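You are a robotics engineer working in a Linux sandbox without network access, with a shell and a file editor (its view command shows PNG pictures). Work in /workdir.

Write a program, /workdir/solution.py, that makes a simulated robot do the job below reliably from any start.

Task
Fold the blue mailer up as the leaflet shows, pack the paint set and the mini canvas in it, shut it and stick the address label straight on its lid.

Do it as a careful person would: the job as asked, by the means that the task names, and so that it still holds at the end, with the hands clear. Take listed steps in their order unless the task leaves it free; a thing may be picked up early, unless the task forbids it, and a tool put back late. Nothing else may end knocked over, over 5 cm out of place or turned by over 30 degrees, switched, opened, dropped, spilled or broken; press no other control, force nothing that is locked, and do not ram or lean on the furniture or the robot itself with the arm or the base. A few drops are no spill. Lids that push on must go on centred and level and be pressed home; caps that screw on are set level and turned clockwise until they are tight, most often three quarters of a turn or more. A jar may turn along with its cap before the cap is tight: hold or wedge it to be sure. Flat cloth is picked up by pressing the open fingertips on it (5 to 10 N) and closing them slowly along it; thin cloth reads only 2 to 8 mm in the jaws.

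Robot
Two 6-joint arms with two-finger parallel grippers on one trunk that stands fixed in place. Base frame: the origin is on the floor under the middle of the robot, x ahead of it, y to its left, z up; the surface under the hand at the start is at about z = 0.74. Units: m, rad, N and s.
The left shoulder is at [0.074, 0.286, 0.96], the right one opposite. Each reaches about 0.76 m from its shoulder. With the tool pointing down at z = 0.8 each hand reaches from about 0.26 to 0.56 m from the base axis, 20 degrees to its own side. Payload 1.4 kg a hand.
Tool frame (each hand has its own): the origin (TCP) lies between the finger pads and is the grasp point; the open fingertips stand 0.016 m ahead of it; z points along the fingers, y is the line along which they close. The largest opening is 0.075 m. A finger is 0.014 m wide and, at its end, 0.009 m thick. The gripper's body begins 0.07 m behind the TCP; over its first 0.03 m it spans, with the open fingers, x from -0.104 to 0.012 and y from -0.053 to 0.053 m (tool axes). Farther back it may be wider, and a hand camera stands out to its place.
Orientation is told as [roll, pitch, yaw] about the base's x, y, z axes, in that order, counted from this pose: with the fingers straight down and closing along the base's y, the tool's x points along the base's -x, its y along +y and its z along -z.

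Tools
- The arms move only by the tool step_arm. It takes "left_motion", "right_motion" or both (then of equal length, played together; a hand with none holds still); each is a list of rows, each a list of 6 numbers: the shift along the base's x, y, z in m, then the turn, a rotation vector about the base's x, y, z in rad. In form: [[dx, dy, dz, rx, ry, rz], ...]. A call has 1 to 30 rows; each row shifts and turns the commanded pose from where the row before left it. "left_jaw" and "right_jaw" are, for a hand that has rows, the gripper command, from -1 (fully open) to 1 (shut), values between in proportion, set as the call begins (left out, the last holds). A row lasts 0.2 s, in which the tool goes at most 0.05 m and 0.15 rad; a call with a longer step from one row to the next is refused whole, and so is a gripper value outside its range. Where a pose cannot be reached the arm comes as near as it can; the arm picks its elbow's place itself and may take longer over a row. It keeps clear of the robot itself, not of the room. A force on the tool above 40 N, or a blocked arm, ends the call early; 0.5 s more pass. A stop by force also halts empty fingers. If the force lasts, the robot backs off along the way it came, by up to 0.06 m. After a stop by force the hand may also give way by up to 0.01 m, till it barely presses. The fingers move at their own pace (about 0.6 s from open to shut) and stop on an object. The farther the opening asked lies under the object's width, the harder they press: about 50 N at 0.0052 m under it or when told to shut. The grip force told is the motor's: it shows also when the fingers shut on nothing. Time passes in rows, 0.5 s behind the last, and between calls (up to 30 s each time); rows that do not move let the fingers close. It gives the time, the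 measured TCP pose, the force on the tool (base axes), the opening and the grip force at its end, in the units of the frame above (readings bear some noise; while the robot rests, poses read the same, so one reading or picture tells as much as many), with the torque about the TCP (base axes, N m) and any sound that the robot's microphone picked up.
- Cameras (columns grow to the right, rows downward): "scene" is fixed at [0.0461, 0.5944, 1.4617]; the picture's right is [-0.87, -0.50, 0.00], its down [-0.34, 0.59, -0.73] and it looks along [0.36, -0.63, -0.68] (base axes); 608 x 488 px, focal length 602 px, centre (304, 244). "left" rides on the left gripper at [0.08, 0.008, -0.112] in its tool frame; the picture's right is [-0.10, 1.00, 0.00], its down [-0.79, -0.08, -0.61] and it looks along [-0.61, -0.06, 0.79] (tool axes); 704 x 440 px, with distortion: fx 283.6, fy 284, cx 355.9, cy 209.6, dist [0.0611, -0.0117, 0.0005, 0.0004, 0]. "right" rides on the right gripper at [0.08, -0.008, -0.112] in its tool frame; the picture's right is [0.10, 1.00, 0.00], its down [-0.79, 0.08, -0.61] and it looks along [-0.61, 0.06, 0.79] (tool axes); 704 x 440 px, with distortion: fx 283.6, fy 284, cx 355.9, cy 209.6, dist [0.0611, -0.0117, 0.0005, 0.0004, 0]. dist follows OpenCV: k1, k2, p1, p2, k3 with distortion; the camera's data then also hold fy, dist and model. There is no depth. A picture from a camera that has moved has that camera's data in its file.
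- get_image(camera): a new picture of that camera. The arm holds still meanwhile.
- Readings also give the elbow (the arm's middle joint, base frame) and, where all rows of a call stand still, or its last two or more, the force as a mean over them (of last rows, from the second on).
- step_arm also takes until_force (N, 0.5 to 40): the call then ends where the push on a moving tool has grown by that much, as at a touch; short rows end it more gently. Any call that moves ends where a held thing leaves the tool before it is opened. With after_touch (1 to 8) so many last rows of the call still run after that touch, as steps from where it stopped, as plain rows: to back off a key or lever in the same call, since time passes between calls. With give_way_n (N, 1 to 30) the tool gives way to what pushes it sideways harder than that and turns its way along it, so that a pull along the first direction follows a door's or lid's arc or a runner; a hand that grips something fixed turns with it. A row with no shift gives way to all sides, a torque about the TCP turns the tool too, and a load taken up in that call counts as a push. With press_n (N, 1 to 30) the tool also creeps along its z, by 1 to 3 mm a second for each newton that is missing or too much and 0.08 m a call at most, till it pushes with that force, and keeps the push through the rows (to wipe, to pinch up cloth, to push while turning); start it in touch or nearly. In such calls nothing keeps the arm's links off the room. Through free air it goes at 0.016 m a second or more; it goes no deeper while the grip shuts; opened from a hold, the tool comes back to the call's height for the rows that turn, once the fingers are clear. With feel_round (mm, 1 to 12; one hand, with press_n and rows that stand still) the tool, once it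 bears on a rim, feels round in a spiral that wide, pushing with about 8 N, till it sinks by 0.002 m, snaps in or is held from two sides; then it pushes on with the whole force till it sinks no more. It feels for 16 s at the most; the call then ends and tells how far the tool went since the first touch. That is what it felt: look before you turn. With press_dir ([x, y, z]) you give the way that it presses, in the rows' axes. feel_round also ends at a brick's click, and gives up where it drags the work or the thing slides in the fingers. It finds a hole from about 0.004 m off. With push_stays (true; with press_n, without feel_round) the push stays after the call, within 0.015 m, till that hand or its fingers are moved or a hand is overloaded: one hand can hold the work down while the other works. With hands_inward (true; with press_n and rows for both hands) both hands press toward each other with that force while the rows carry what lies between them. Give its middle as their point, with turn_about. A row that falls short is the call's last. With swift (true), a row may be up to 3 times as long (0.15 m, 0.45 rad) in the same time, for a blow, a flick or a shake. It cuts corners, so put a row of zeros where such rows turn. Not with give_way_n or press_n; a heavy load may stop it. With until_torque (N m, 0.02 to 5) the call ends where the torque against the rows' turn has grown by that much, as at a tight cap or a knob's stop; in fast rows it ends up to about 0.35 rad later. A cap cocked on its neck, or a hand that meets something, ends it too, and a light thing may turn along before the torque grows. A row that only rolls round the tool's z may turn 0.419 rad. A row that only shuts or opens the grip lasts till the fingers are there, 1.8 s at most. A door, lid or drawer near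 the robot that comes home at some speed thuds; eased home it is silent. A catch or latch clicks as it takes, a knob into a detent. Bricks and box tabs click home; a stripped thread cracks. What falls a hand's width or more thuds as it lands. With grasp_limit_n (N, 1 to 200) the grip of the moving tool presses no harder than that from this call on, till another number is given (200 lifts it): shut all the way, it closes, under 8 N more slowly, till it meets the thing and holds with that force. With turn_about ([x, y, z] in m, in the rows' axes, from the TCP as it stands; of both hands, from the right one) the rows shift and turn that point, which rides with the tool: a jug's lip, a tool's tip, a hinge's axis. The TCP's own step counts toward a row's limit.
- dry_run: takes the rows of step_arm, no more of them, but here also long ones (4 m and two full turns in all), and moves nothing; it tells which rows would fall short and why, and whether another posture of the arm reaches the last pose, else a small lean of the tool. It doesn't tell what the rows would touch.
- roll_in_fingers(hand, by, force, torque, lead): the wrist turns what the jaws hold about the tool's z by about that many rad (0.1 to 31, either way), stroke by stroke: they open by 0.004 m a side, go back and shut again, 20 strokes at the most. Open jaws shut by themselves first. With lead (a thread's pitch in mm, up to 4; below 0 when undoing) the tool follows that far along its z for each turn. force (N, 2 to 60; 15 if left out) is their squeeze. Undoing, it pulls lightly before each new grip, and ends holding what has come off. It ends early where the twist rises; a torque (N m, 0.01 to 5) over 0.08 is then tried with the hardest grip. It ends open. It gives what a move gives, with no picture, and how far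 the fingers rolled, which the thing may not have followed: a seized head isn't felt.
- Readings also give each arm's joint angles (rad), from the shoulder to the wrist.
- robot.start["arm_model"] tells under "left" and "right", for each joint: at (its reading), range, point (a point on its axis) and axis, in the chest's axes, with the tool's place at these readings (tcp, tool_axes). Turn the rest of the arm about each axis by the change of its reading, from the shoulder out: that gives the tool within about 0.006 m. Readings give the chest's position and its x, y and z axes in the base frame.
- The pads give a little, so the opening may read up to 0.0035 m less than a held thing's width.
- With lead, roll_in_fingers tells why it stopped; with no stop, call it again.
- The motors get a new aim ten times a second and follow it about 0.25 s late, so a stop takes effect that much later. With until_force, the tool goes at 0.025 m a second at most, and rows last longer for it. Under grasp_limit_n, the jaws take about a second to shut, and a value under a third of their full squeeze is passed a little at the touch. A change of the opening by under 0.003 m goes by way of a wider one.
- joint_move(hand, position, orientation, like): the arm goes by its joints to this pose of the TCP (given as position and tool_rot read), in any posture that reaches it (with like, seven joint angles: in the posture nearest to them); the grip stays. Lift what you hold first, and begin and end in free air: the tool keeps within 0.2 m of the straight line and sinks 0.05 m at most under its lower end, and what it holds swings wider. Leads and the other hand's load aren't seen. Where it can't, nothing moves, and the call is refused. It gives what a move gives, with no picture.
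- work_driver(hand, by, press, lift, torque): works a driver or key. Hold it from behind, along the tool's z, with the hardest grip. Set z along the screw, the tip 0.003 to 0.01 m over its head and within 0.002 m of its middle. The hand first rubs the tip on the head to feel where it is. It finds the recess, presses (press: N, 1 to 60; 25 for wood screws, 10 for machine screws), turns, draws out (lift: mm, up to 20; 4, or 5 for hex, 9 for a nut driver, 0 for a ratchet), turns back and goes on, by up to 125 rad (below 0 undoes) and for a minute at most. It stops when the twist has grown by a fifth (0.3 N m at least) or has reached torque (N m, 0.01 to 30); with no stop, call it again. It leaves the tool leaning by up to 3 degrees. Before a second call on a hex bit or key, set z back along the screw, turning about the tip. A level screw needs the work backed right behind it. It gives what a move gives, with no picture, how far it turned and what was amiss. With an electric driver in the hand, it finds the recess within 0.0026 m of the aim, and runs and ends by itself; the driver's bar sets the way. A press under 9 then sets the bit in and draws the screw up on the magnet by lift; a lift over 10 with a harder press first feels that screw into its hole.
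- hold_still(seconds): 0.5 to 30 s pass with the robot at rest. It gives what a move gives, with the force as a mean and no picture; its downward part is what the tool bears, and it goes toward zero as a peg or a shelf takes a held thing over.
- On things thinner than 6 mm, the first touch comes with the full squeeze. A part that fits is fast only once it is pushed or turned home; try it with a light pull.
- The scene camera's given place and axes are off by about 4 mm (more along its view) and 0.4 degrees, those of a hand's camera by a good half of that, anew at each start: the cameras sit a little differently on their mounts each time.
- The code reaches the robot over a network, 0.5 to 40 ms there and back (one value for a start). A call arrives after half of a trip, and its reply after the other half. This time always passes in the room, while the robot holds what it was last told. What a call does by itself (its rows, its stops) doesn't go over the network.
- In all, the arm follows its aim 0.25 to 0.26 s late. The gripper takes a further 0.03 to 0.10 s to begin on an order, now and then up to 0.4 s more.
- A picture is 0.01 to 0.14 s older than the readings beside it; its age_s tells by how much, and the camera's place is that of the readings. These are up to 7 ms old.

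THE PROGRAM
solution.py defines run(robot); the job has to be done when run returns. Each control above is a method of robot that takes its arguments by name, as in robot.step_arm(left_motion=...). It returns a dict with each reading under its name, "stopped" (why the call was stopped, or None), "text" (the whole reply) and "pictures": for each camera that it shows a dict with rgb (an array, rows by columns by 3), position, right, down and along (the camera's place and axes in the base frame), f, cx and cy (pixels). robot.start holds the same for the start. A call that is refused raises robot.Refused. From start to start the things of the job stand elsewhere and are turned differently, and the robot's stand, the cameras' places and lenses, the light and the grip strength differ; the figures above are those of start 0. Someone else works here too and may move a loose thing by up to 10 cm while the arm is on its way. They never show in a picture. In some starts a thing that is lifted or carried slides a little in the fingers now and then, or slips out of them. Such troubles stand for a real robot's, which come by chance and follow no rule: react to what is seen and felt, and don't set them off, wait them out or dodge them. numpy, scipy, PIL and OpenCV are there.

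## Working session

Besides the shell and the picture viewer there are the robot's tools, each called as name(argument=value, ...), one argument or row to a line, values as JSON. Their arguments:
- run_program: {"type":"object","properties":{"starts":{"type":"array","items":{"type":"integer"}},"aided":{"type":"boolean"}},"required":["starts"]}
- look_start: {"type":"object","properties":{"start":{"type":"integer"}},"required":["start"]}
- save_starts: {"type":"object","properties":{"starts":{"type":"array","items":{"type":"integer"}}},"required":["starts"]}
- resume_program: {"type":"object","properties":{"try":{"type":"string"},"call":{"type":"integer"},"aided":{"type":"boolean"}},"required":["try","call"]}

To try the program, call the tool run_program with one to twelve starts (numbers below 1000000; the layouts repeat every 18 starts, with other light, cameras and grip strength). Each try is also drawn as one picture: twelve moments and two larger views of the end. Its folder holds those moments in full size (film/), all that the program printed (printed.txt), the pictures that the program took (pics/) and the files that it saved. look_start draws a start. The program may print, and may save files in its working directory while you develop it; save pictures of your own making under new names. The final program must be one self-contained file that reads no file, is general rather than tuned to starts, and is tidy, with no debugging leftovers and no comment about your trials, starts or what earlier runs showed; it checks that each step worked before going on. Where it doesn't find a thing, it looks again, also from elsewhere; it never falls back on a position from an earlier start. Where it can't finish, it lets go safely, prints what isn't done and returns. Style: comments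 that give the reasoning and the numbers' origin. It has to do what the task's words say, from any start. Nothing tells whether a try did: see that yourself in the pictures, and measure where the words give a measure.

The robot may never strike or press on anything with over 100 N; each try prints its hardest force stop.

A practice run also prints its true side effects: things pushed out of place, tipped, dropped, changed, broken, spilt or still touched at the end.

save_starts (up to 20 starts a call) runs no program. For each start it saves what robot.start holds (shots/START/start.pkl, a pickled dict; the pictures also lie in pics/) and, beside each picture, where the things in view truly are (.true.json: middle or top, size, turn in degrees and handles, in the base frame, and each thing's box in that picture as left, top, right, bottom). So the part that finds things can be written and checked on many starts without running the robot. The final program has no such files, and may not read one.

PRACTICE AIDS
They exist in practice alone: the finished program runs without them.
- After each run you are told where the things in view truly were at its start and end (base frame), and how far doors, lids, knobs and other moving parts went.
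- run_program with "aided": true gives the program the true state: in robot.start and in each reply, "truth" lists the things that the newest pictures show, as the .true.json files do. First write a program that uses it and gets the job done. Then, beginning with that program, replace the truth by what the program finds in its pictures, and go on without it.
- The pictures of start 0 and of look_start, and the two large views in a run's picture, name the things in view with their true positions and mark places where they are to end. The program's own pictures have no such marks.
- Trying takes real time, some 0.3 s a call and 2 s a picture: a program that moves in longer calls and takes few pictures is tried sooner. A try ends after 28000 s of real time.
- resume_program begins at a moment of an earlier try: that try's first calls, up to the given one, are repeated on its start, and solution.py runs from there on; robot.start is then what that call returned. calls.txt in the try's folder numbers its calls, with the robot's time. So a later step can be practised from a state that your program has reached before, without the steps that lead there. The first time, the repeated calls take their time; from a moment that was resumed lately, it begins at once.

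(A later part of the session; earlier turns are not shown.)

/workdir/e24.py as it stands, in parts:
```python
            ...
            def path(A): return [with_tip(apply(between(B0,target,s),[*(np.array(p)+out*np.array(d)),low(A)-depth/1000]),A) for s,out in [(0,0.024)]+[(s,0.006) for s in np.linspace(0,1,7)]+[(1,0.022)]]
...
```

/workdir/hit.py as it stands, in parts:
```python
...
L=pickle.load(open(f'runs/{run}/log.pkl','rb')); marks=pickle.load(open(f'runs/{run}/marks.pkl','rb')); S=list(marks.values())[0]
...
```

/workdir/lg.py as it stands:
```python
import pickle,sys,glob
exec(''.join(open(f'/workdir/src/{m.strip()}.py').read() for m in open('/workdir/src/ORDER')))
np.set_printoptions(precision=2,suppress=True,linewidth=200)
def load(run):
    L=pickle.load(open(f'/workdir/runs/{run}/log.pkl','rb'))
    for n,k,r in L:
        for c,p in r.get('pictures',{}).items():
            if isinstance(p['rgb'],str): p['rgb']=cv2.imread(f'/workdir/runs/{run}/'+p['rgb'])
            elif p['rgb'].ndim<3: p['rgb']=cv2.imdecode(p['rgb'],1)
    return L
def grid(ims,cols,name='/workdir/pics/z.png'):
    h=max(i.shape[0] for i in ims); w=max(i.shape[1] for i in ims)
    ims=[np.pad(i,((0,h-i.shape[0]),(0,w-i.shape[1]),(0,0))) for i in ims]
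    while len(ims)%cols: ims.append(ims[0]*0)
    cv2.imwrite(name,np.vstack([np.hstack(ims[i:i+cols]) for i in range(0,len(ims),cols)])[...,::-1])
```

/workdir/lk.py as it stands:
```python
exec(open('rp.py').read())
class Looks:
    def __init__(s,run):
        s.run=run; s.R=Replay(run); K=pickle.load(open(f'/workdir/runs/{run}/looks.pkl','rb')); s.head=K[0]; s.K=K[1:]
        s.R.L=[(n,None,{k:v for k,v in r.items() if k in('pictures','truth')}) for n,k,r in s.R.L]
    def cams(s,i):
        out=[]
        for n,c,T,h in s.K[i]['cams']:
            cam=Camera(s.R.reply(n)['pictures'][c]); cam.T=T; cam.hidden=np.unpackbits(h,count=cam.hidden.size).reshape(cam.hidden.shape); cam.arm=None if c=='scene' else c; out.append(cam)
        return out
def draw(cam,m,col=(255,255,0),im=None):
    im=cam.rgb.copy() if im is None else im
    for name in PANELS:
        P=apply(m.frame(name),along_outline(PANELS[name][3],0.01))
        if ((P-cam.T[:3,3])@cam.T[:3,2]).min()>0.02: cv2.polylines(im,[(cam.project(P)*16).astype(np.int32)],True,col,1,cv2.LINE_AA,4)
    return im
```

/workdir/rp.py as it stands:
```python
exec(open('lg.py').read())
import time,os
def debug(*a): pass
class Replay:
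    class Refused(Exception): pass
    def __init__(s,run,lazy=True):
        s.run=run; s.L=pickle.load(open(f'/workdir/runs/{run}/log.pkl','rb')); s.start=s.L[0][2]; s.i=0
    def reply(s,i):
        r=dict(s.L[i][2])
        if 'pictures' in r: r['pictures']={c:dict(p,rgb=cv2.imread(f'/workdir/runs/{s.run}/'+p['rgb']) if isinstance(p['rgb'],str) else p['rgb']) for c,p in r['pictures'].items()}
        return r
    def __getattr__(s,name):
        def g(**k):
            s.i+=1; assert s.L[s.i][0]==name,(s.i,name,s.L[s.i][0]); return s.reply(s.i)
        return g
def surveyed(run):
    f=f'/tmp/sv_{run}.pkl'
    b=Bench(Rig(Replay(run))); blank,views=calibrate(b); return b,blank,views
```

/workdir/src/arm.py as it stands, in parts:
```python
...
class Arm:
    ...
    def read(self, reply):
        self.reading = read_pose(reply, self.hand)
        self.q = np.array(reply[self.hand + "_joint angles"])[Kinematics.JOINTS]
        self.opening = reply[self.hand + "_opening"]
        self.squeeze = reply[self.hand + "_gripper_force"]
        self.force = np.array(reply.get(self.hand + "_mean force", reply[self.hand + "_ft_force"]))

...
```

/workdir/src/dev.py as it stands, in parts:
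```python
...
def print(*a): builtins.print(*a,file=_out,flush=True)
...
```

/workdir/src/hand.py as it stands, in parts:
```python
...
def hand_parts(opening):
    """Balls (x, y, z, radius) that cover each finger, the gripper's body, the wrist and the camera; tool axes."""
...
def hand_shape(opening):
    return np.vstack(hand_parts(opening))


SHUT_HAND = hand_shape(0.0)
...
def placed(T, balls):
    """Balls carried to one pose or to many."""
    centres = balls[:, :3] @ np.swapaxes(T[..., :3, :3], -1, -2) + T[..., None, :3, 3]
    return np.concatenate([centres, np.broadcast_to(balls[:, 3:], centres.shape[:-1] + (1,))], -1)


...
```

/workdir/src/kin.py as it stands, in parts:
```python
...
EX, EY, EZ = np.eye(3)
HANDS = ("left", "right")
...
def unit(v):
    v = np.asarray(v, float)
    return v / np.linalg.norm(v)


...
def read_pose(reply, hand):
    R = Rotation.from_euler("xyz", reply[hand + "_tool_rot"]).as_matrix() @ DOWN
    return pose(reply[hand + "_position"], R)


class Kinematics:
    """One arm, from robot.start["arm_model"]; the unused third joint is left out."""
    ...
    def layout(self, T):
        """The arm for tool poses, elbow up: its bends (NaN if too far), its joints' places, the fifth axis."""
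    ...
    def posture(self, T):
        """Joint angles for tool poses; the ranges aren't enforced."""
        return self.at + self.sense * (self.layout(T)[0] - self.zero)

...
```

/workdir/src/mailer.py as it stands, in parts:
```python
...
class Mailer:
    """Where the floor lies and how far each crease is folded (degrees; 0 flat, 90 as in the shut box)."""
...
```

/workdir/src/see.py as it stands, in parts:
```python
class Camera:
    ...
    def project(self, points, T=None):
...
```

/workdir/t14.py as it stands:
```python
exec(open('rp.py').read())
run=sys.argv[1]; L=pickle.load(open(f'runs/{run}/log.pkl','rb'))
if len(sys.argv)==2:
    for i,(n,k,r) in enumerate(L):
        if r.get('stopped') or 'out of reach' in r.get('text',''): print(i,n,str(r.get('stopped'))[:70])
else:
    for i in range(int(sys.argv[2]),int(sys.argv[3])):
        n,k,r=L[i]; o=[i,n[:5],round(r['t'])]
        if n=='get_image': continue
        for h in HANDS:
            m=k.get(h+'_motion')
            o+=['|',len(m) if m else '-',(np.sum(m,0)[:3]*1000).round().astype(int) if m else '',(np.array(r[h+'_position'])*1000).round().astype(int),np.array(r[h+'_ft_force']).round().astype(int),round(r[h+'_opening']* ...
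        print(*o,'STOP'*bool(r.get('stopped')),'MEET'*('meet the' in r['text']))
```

```bash
cd /workdir; cat > t15.py <<'E'
exec(open('lk.py').read())
ims=[]
for a in sys.argv[1:]:
    run,pat,*k=a.split(':'); Lk=Looks(run); idx=[i for i,x in enumerate(Lk.K) if x['cams'][0][0]>=int(pat)][int(k[0]) if k else 0]
    m=Mailer(*Lk.K[idx]['after'])
    for c in Lk.cams(idx):
        im=c.rgb.copy()
        if c.arm is None:
            p=c.project(m.T[:3,3]).astype(int); im=np.pad(im,((150,150),(150,150),(0,0)))[p[1]+150-110:p[1]+150+110,p[0]+150-130:p[0]+150+130]; im=cv2.resize(im,None,fx=2,fy=2,interpolation=cv2.INTER_CUBIC)
        ims.append(im)
grid(ims,2)
E
python3 t15.py 085_start70:455 085_start70:455:1 085_start70:495
```

```text
(no output)
```

View /workdir/pics/z.png

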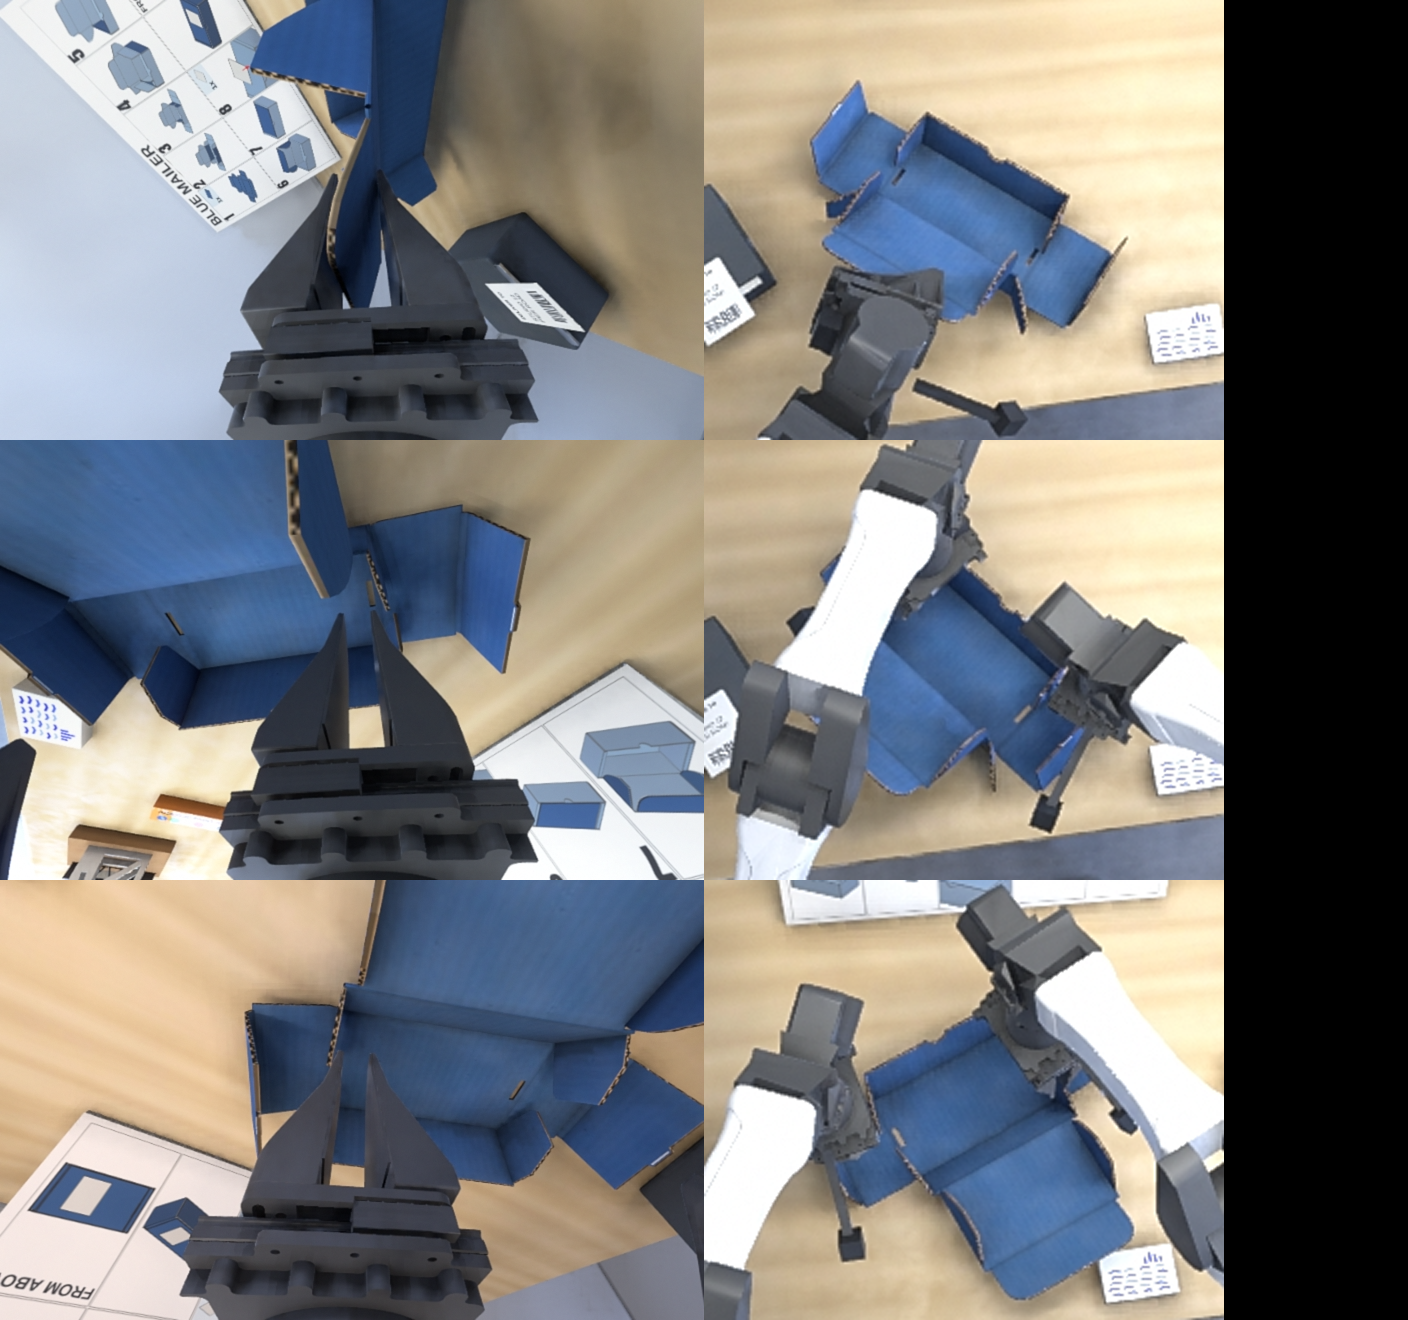

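```bash
cd /workdir; sed -i "s/n,k,r=L\[i\]; o=\[i,n\[:5\],round(r\['t'\])\]/n,k,r=L[i]; o=[i,n[:5]]/" t14.py; python3 t14.py 085_start69 462 468 | sed 's/  */ /g'; python3 t14.py 085_start69 475 479 | sed 's/  */ /g'; echo; python3 t14.py 085_start70 484 500 | sed 's/  */ /g'; echo;  python3 t14.py 085_start66 561 573 | sed 's/  */ /g'; python3 t15.py 085_start69:432 085_start69:486; python3 -c "
import pickle; L=pickle.load(open('runs/085_start69/log.pkl','rb')); print(L[432][2]['text'][:900])"
```

```text
462 step_ | 3 [-2 66 62] [385 87 913] [-1 0 -4] 20 | - [ 254 -422 984] [ 0 -1 0] 0 
465 step_ | - [386 86 915] [-2 0 0] 20 | 10 [ 84 367 -125] [337 -56 860] [-1 -1 3] 0 
466 step_ | - [387 87 915] [0 0 0] 20 | 3 [ 16 5 -87] [344 -53 811] [-1 -1 3] 0 STOP 
467 joint | - [387 87 915] [ 1 0 -1] 20 | - [346 -52 813] [-3 -4 0] 0 
477 step_ | - [384 165 989] [ 0 0 -2] 30 | 3 [ 18 27 -62] [348 -33 859] [-7 -3 1] 0 
478 step_ | - [384 165 988] [ 1 0 -1] 30 | 3 [-15 7 -86] [333 -23 811] [ 1 -2 6] 0 STOP 

484 step_ | - [257 425 984] [2 2 0] 14 | 2 [-1 4 55] [ 502 -156 851] [-7 -3 -1] 36 
487 step_ | 9 [ 176 -316 -124] [431 109 861] [ 2 -1 1] 0 | - [ 503 -156 852] [ 0 0 -1] 36 
488 step_ | 3 [ 18 -11 -85] [450 99 774] [-5 3 2] 0 | - [ 502 -156 852] [-3 -1 -1] 36 
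489 step_ | 5 [-14 14 -30] [449 100 758] [ 1 0 24] 0 | - [ 503 -156 852] [-2 -1 -1] 36 
490 step_ | - [449 100 758] [ 0 1 23] 0 | 13 [-56 13 -12] [ 445 -142 839] [ 6 2 -1] 75 
491 step_ | - [449 100 758] [ 0 0 23] 0 | 3 [ 2 1 -50] [ 445 -137 797] [-4 2 16] 75 
492 step_ | - [449 100 758] [ 0 1 24] 0 | 3 [0 0 0] [ 449 -133 798] [ 0 1 13] 2 
493 step_ | - [448 100 758] [ 0 1 23] 0 | 24 [ 7 72 -1] [450 -84 796] [ 4 2 11] 4 
494 hold_ | - [448 100 758] [ 0 1 24] 0 | - [450 -84 796] [ 2 2 10] 4 
495 step_ | - [448 100 758] [ 0 1 23] 0 | 7 [ 19 -17 -1] [466 -99 803] [-6 -3 19] 2 
496 step_ | - [448 100 758] [-1 0 24] 0 | 3 [0 0 0] [473 -91 790] [-6 -4 2] 14 
497 step_ | - [448 100 758] [-1 1 24] 0 | 2 [ 0 0 50] [476 -88 837] [-4 -3 -1] 14 
498 step_ | 5 [ -4 -3 116] [432 108 857] [ 0 0 -2] 0 | - [476 -88 838] [-4 -2 0] 14 

563 step_ | - [416 52 841] [-4 4 -1] 30 | 9 [-164 -278 127] [ 241 -435 965] [ 2 -1 -1] 0 
564 joint | - [416 52 841] [-4 4 0] 30 | - [ 240 -435 965] [0 0 0] 0 
565 step_ | - [416 52 841] [-4 3 0] 30 | 2 [11 17 16] [ 252 -419 981] [-1 1 -3] 0 
566 step_ | 17 [ 43 -34 9] [456 17 854] [-7 2 0] 1 | - [ 252 -419 981] [ 0 -1 -2] 0 
567 step_ | 3 [-13 -39 -78] [446 -25 796] [-1 6 30] 2 | - [ 252 -419 981] [ 0 -1 -1] 0 
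568 step_ | 6 [-19 23 -42] [447 -27 804] [-4 5 14] 1 | - [ 253 -419 981] [0 0 0] 0 STOP 
569 joint | - [448 -27 807] [-2 3 5] 1 | - [ 253 -419 981] [ 1 -1 -1] 0 
570 joint | - [448 -27 807] [2 0 7] 1 | - [ 253 -420 981] [-1 1 -1] 0 
571 step_ | 5 [-22 27 -74] [447 -27 806] [-2 5 9] 1 | - [ 253 -420 981] [-1 1 -1] 0 STOP 
572 joint | - [448 -27 808] [1 0 4] 1 | - [ 253 -420 981] [-2 1 0] 0 
t: 595.0
left_position: [0.3399, 0.0861, 0.8352]
left_tool_rot: [-0.642, -0.251, 0.209]
left_ft_force: [-0.4, 0.8, -3.4]
left_wrist_torque: [-0.11, -0.02, 0.0]
left_opening: 0.0398
left_gripper_force: 0.1
left_joint angles: [0.403, 0.213, 0.0, 2.398, -0.049, 1.187, 0.646]
left_elbow: [0.1299, 0.2683, 1.2189]
right_position: [0.3108, -0.1069, 0.7596]
right_tool_rot: [0.105, -0.185, 0.021]
right_ft_force: [2.2, 0.6, 11.0]
right_wrist_torque: [-0.08, -0.01, 0.06]
right_opening: 0.0005
right_gripper_force: 1.9
right_joint angles: [0.588, 0.469, 0.0, 2.211, 0.25, 1.581, 0.557]
right_elbow: [0.1765, -0.2232, 1.1918]
left joints allow a turn about the tool's z of: [2.793, -1.396]
chest position: [-0.0001, 0.0001, 0.9601]
chest axes: [[1.0, 0.0, 0.0001], [0.0, 1.0, -0.0001], [-0.0001, 0.0001, 1.0]]
stops so far: 1, the hardest at 40 N
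stopped in row 3 (right hand): the force on the tool passed i
```

View /workdir/pics/z.png

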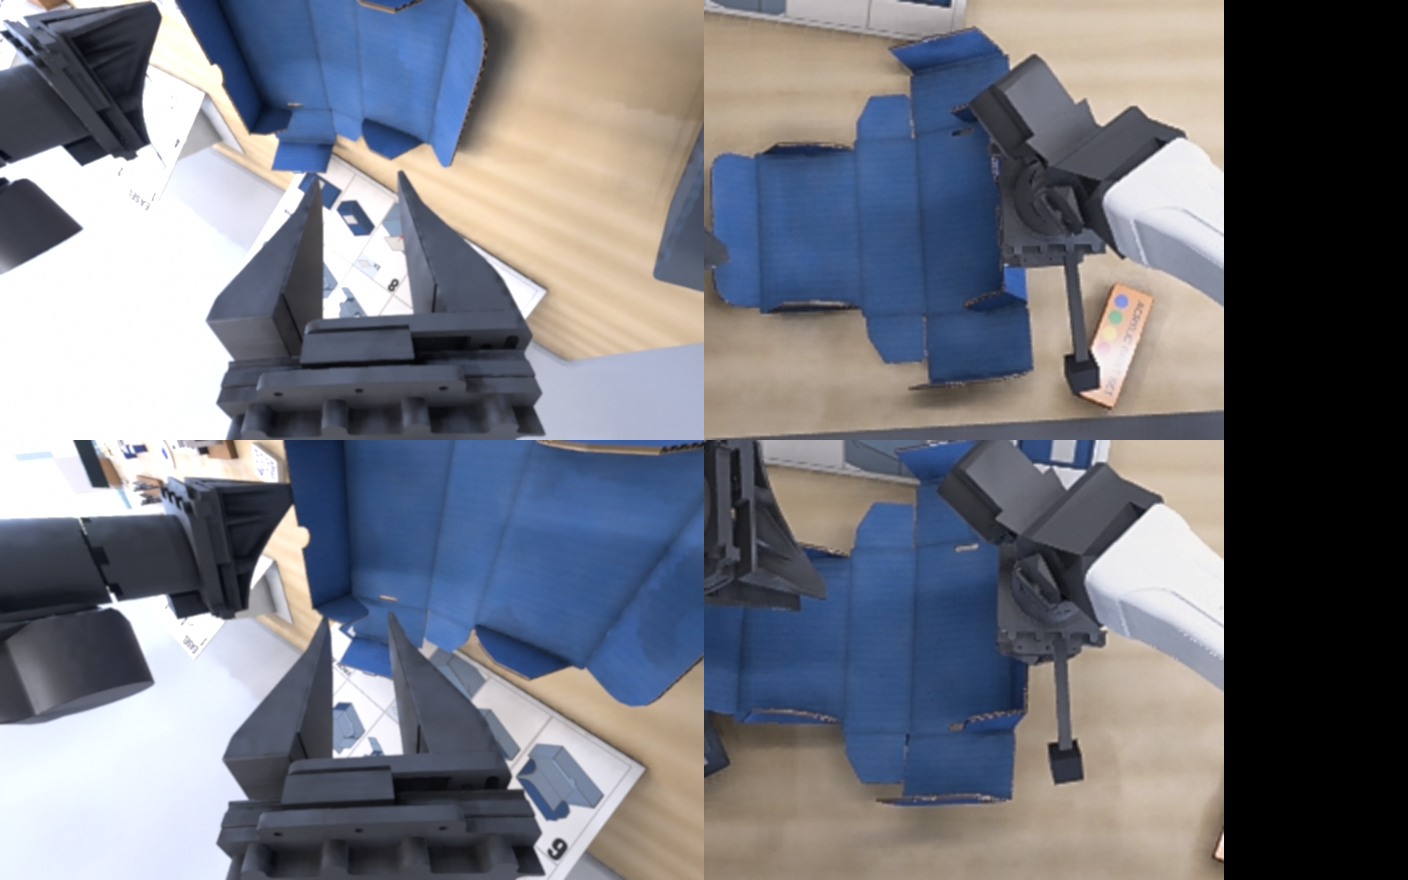

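```bash
cd /workdir; cat > t12.py <<'E'
exec(open('rp.py').read()); import glob,os
if not os.path.exists('/tmp/meet.pkl'):
  D=[]
  for d in sorted(glob.glob('runs/0[678]*/log.pkl')):
    try: L=pickle.load(open(d,'rb')); K={h:Kinematics(L[0][2],h) for h in HANDS}
    except Exception: continue
    for i,(n,k,r) in enumerate(L):
        if n!='step_arm': continue
        T=[read_pose(r,h) for h in HANDS]
        if np.linalg.norm(T[0][:3,3]-T[1][:3,3])<0.4 and np.abs(K['left'].posture(T[0])).max()<9:
            D.append((d[5:16],i,'meet the other' in r['text'],T,[r[h+'_opening'] for h in HANDS],K,[r[h+'_elbow'] for h in HANDS]))
  pickle.dump(D,open('/tmp/meet.pkl','wb'))
D=pickle.load(open('/tmp/meet.pkl','rb')); print(len(D),sum(d[2] for d in D))
nh=len(SHUT_HAND)
def shape(k,T,op,off):
    _,(wrist,pj,elbow),outward=k.layout(T); f=elbow-pj; up=unit(EZ-f*(f@EZ)/(f@f)); 
    end=pj+(f*0.245/0.2523+up*off)*0.245/0.2523
    c=[wrist+0.064*outward]+[pj+s*(end-pj) for s in np.linspace(0,1,9)]+[elbow]
    return np.vstack([placed(T,hand_shape(op)),np.c_[c,[0.042,0.045]+[0.036]*8+[0.045]]])
names=['f']*len(hand_parts(0)[0])*2+['body']*len(hand_parts(0)[2])+['wrist']*3+['cam']*len(hand_parts(0)[4])+['motor','pitch']+['fore%d'%i for i in range(1,9)]+['elbow']
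for off in (0,0.06):
  print('off',off); ok={}
  for run,i,meet,T,op,K,el in D:
    B=[shape(K[h],T[j],op[j],off) for j,h in enumerate(HANDS)]
    d=cdist(B[0][:,:3],B[1][:,:3])-B[0][:,3:]-B[1][:,3]; a,b=np.unravel_index(d.argmin(),d.shape); key='/'.join(sorted([names[a],names[b]]))
    if meet: print(' ',run[:3]+run[-2:],round(d.min()*1000),key,end=';')
    else: ok[key]=min(ok.get(key,99),round(d.min()*1000))
  print('\n ok',{k:v for k,v in ok.items() if v<25})
E
python3 t12.py
```

```text
7057 35
off 0
  06310 39 elbow/motor;  06310 34 elbow/motor;  07615 23 motor/pitch;  07811 -1 body/body;  0804/ 20 fore7/motor;  0804/ 20 fore7/motor;  0804/ -7 fore6/pitch;  0804/ -7 fore6/pitch;  08125 1 motor/motor;  08125 4 body/motor;  08342 47 fore6/motor;  08457 23 motor/pitch;  08459 38 fore5/motor;  08459 26 elbow/pitch;  08459 25 elbow/pitch;  08460 33 elbow/pitch;  08460 33 elbow/pitch;  08460 33 elbow/pitch;  08565 2 motor/motor;  08565 1 motor/motor;  08565 19 elbow/motor;  08565 27 fore6/motor;  08566 -9 motor/motor;  08568 -1 motor/pitch;  08568 -1 motor/pitch;  08568 1 motor/pitch;  08568 1 motor/pitch;  08571 6 body/motor;  08572 14 body/motor;  08572 25 motor/pitch;  08572 8 body/motor;  08573 6 body/motor;  08573 6 body/motor;  08574 -10 motor/motor;  08574 40 fore5/motor;
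 ok {'body/motor': 5, 'f/motor': 15, 'body/f': 10, 'cam/motor': 14, 'body/cam': 9, 'cam/f': 22, 'body/body': -1, 'fore6/pitch': -7, 'fore6/motor': 12, 'motor/pitch': -1, 'elbow/motor': 18, 'fore4/motor': 18, 'fore7/motor': 20, 'motor/motor': -9, 'f/f': 15, 'body/pitch': 18, 'fore3/motor': 18, 'motor/wrist': 13, 'fore5/pitch': 19, 'fore4/pitch': 23, 'fore7/pitch': 16}
off 0.06
  06310 39 elbow/motor;  06310 34 elbow/motor;  07615 23 motor/pitch;  07811 -1 body/body;  0804/ 22 elbow/motor;  0804/ 22 elbow/motor;  0804/ 19 elbow/pitch;  0804/ 20 elbow/pitch;  08125 1 motor/motor;  08125 4 body/motor;  08342 43 fore6/motor;  08457 23 motor/pitch;  08459 39 fore5/motor;  08459 26 elbow/pitch;  08459 25 elbow/pitch;  08460 33 elbow/pitch;  08460 33 elbow/pitch;  08460 33 elbow/pitch;  08565 2 motor/motor;  08565 1 motor/motor;  08565 19 elbow/motor;  08565 32 body/cam;  08566 -9 motor/motor;  08568 -1 motor/pitch;  08568 -1 motor/pitch;  08568 1 motor/pitch;  08568 1 motor/pitch;  08571 6 body/motor;  08572 14 body/motor;  08572 25 motor/pitch;  08572 8 body/motor;  08573 6 body/motor;  08573 6 body/motor;  08574 -10 motor/motor;  08574 36 fore5/motor;
 ok {'body/motor': 5, 'f/motor': 15, 'body/f': 10, 'cam/motor': 14, 'body/cam': 9, 'cam/f': 22, 'elbow/pitch': 18, 'body/body': -1, 'elbow/motor': 18, 'motor/pitch': -1, 'motor/motor': -9, 'fore2/motor': 17, 'f/f': 15, 'body/pitch': 18, 'fore3/motor': 2, 'motor/wrist': 13}
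```

```bash
cd /workdir; python3 - <<'E'
s=open('t12.py').read()
s=s.replace("+[elbow]\n","+[elbow]; sh=k.points[0]+0.041*EZ+0.02*unit((wrist-k.points[0])*[1,1,0]); c+=[elbow+s*(sh-elbow) for s in np.linspace(0,1,7)[1:]]\n").replace("+[0.045]])","+[0.045]*7])").replace("+['elbow']","+['elbow']+['up%d'%i for i in range(1,7)]").replace("(0,0.06)","(0,0.03,0.06)")
open('t12.py','w').write(s)
E
python3 t12.py; python3 -c "
import pickle; L=pickle.load(open('runs/085_start69/log.pkl','rb')); print(L[0][2]['arm_model']['left'])"
```

```text
7057 35
off 0
{'at': [0.67946, 0.11624, 0.0, 1.54235, 1.48144, 1.57551, 0.67335], 'range': [[-2.58309, 3.01942], [-1.53589, 2.05949], [0.0, 0.0], [0.03491, 3.05433], [-1.53589, 1.53589], [0.03491, 3.10669], [-2.05949, 2.05949]], 'point': [[0.06, 0.3, -0.0409], [0.0755, 0.2874, 0.0], [0.0755, 0.2874, 0.0], [0.0994, 0.2682, 0.2622], [0.2933, 0.1115, 0.3005], [0.3241, 0.0866, 0.2266], [0.2936, 0.1115, 0.1912]], 'axis': [[0.0, 0.0, -1.0], [0.6284, 0.7779, 0.0], [0.0, 0.0, 0.0], [0.6284, 0.7779, 0.0], [0.6284, 0.7779, 0.0], [0.7779, -0.6284, 0.0016], [-0.0042, -0.0026, 1.0]], 'slides': [False, False, False, False, False, False, False], 'tcp': [0.2501, 0.1122, 0.06], 'tool_axes': [[-1.0, 0.0062, -0.0042], [0.0062, 1.0, 0.0027], [0.0042, 0.0026, -1.0]]}Traceback (most recent call last):
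  File "/workdir/t12.py", line 24, in <module>
    B=[shape(K[h],T[j],op[j],off) for j,h in enumerate(HANDS)]
       ~~~~~^^^^^^^^^^^^^^^^^^^^^
  File "/workdir/t12.py", line 19, in shape
    return np.vstack([placed(T,hand_shape(op)),np.c_[c,[0.042,0.045]+[0.036]*8+[0.045]]])
                                               ~~~~~^^^^^^^^^^^^^^^^^^^^^^^^^^^^^^^^^^^
    res = self.concatenate(tuple(objs), axis=axis)
ValueError: all the input array dimensions except for the concatenation axis must match exactly, but along dimension 0, the array at index 0 has size 17 and the array at index 1 has size 11
```

```bash
cd /workdir; sed -i 's/+\[0.036\]\*8+\[0.045\]\]\]/+[0.036]*8+[0.045]*7]]/' t12.py; python3 t12.py
```

```text
7057 35
off 0
  06310 3 motor/up2;  06310 5 motor/up2;  07615 23 motor/pitch;  07811 -1 body/body;  0804/ 7 motor/up1;  0804/ 7 motor/up1;  0804/ -7 fore6/pitch;  0804/ -7 fore6/pitch;  08125 1 motor/motor;  08125 4 body/motor;  08342 47 fore6/motor;  08457 23 motor/pitch;  08459 38 fore5/motor;  08459 5 pitch/up2;  08459 5 pitch/up2;  08460 -15 pitch/up2;  08460 -15 pitch/up2;  08460 -15 pitch/up2;  08565 2 motor/motor;  08565 1 motor/motor;  08565 15 motor/up1;  08565 27 fore6/motor;  08566 -9 motor/motor;  08568 -1 motor/pitch;  08568 -1 motor/pitch;  08568 1 motor/pitch;  08568 1 motor/pitch;  08571 6 body/motor;  08572 14 body/motor;  08572 25 motor/pitch;  08572 8 body/motor;  08573 6 body/motor;  08573 6 body/motor;  08574 -10 motor/motor;  08574 40 fore5/motor;
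 ok {'body/motor': 5, 'f/motor': 15, 'body/f': 10, 'cam/motor': 14, 'body/cam': 9, 'cam/f': 22, 'pitch/up1': 12, 'body/body': -1, 'pitch/up2': -14, 'fore6/motor': 12, 'motor/pitch': -1, 'motor/up2': 4, 'fore4/motor': 18, 'motor/up1': 7, 'motor/motor': -9, 'body/pitch': 18, 'fore3/motor': 18, 'f/f': 15, 'motor/wrist': 13, 'fore6/pitch': -7, 'fore5/pitch': 19, 'fore4/pitch': 23, 'fore7/pitch': 16, 'pitch/up3': 11}
off 0.03
  06310 3 motor/up2;  06310 5 motor/up2;  07615 23 motor/pitch;  07811 -1 body/body;  0804/ 7 motor/up1;  0804/ 7 motor/up1;  0804/ 7 fore5/pitch;  0804/ 7 fore5/pitch;  08125 1 motor/motor;  08125 4 body/motor;  08342 43 fore6/motor;  08457 23 motor/pitch;  08459 37 fore5/motor;  08459 5 pitch/up2;  08459 5 pitch/up2;  08460 -15 pitch/up2;  08460 -15 pitch/up2;  08460 -15 pitch/up2;  08565 2 motor/motor;  08565 1 motor/motor;  08565 15 motor/up1;  08565 32 body/cam;  08566 -9 motor/motor;  08568 -1 motor/pitch;  08568 -1 motor/pitch;  08568 1 motor/pitch;  08568 1 motor/pitch;  08571 6 body/motor;  08572 14 body/motor;  08572 25 motor/pitch;  08572 8 body/motor;  08573 6 body/motor;  08573 6 body/motor;  08574 -10 motor/motor;  08574 37 fore5/motor;
 ok {'body/motor': 5, 'f/motor': 15, 'body/f': 10, 'cam/motor': 14, 'body/cam': 9, 'cam/f': 22, 'pitch/up1': 12, 'body/body': -1, 'pitch/up2': -14, 'motor/up1': 7, 'motor/pitch': -1, 'motor/up2': 4, 'motor/motor': -9, 'fore2/motor': 23, 'body/pitch': 18, 'f/f': 15, 'motor/wrist': 13, 'fore3/motor': 10, 'elbow/pitch': 18, 'fore5/pitch': 7, 'pitch/up3': 11}
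off 0.06
  06310 3 motor/up2;  06310 5 motor/up2;  07615 23 motor/pitch;  07811 -1 body/body;  0804/ 7 motor/up1;  0804/ 7 motor/up1;  0804/ 19 elbow/pitch;  0804/ 20 elbow/pitch;  08125 1 motor/motor;  08125 4 body/motor;  08342 43 fore6/motor;  08457 23 motor/pitch;  08459 39 fore5/motor;  08459 5 pitch/up2;  08459 5 pitch/up2;  08460 -15 pitch/up2;  08460 -15 pitch/up2;  08460 -15 pitch/up2;  08565 2 motor/motor;  08565 1 motor/motor;  08565 15 motor/up1;  08565 32 body/cam;  08566 -9 motor/motor;  08568 -1 motor/pitch;  08568 -1 motor/pitch;  08568 1 motor/pitch;  08568 1 motor/pitch;  08571 6 body/motor;  08572 14 body/motor;  08572 25 motor/pitch;  08572 8 body/motor;  08573 6 body/motor;  08573 6 body/motor;  08574 -10 motor/motor;  08574 36 fore5/motor;
 ok {'body/motor': 5, 'f/motor': 15, 'body/f': 10, 'cam/motor': 14, 'body/cam': 9, 'cam/f': 22, 'pitch/up1': 12, 'body/body': -1, 'pitch/up2': -14, 'motor/up1': 7, 'motor/pitch': -1, 'motor/up2': 4, 'motor/motor': -9, 'fore2/motor': 17, 'body/pitch': 18, 'fore3/motor': 2, 'f/f': 15, 'motor/wrist': 13, 'elbow/pitch': 18, 'pitch/up3': 11}
```

```bash
cd /workdir; ls; wc -l src/*.py; cat src/ORDER; cat b
```

```text
b
body.py
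build.py
cal0.py
cal3.py
dr.py
draw.py
e20.py
e21.py
e22.py
e23.py
e24.py
e25.py
e26.py
e27.py
e28.py
e29.py
e30.py
e31.py
e32.py
e33.py
e34.py
e35.py
e36.py
e37.py
e38.py
e39.py
e40.py
e41.py
e42.py
e43.py
e44.py
e45.py
e46.py
e47.py
e48.py
e49.py
e50.py
e51.py
e52.py
e53.py
e54.py
f
fix_003_start0.pkl
fix_003_start7.pkl
fs.py
g
geo0.py
guard.py
hit.py
lg.py
lk.py
maps.py
mock.py
o
old
pics
pv.py
r1.py
r2.py
r3.py
r4.py
r5.py
r6.py
r7.py
r8.py
reach.py
replay.py
rooms
rp.py
runs
rv.py
s7.py
shots
solution.py
src
st.py
start0
stiff.py
stops.py
sv.py
t1.py
t10.py
t11.py
t12.py
t13.py
t14.py
t15.py
t2.py
t3.py
t4.py
t5.py
t6.py
t7.py
t7all.sh
t7all.txt
t8.py
t9.py
tab.py
tr.py
ts.py
util.py
x.py
x_old.py
z.png
   232 src/arm.py
   296 src/bench.py
   146 src/blank.py
    48 src/dev.py
   551 src/fold.py
    92 src/hand.py
   184 src/kin.py
   136 src/mailer.py
   286 src/pack.py
   305 src/plan.py
    80 src/see.py
   106 src/survey.py
    92 src/things.py
  2554 total
kin
see
hand
arm
blank
things
survey
mailer
plan
bench
fold
pack
#!/bin/bash
# b eN [run mark]
e=$1; shift; cat x.py $e.py > /tmp/exp.py; python3 build.py /tmp/exp.py "$@"
```

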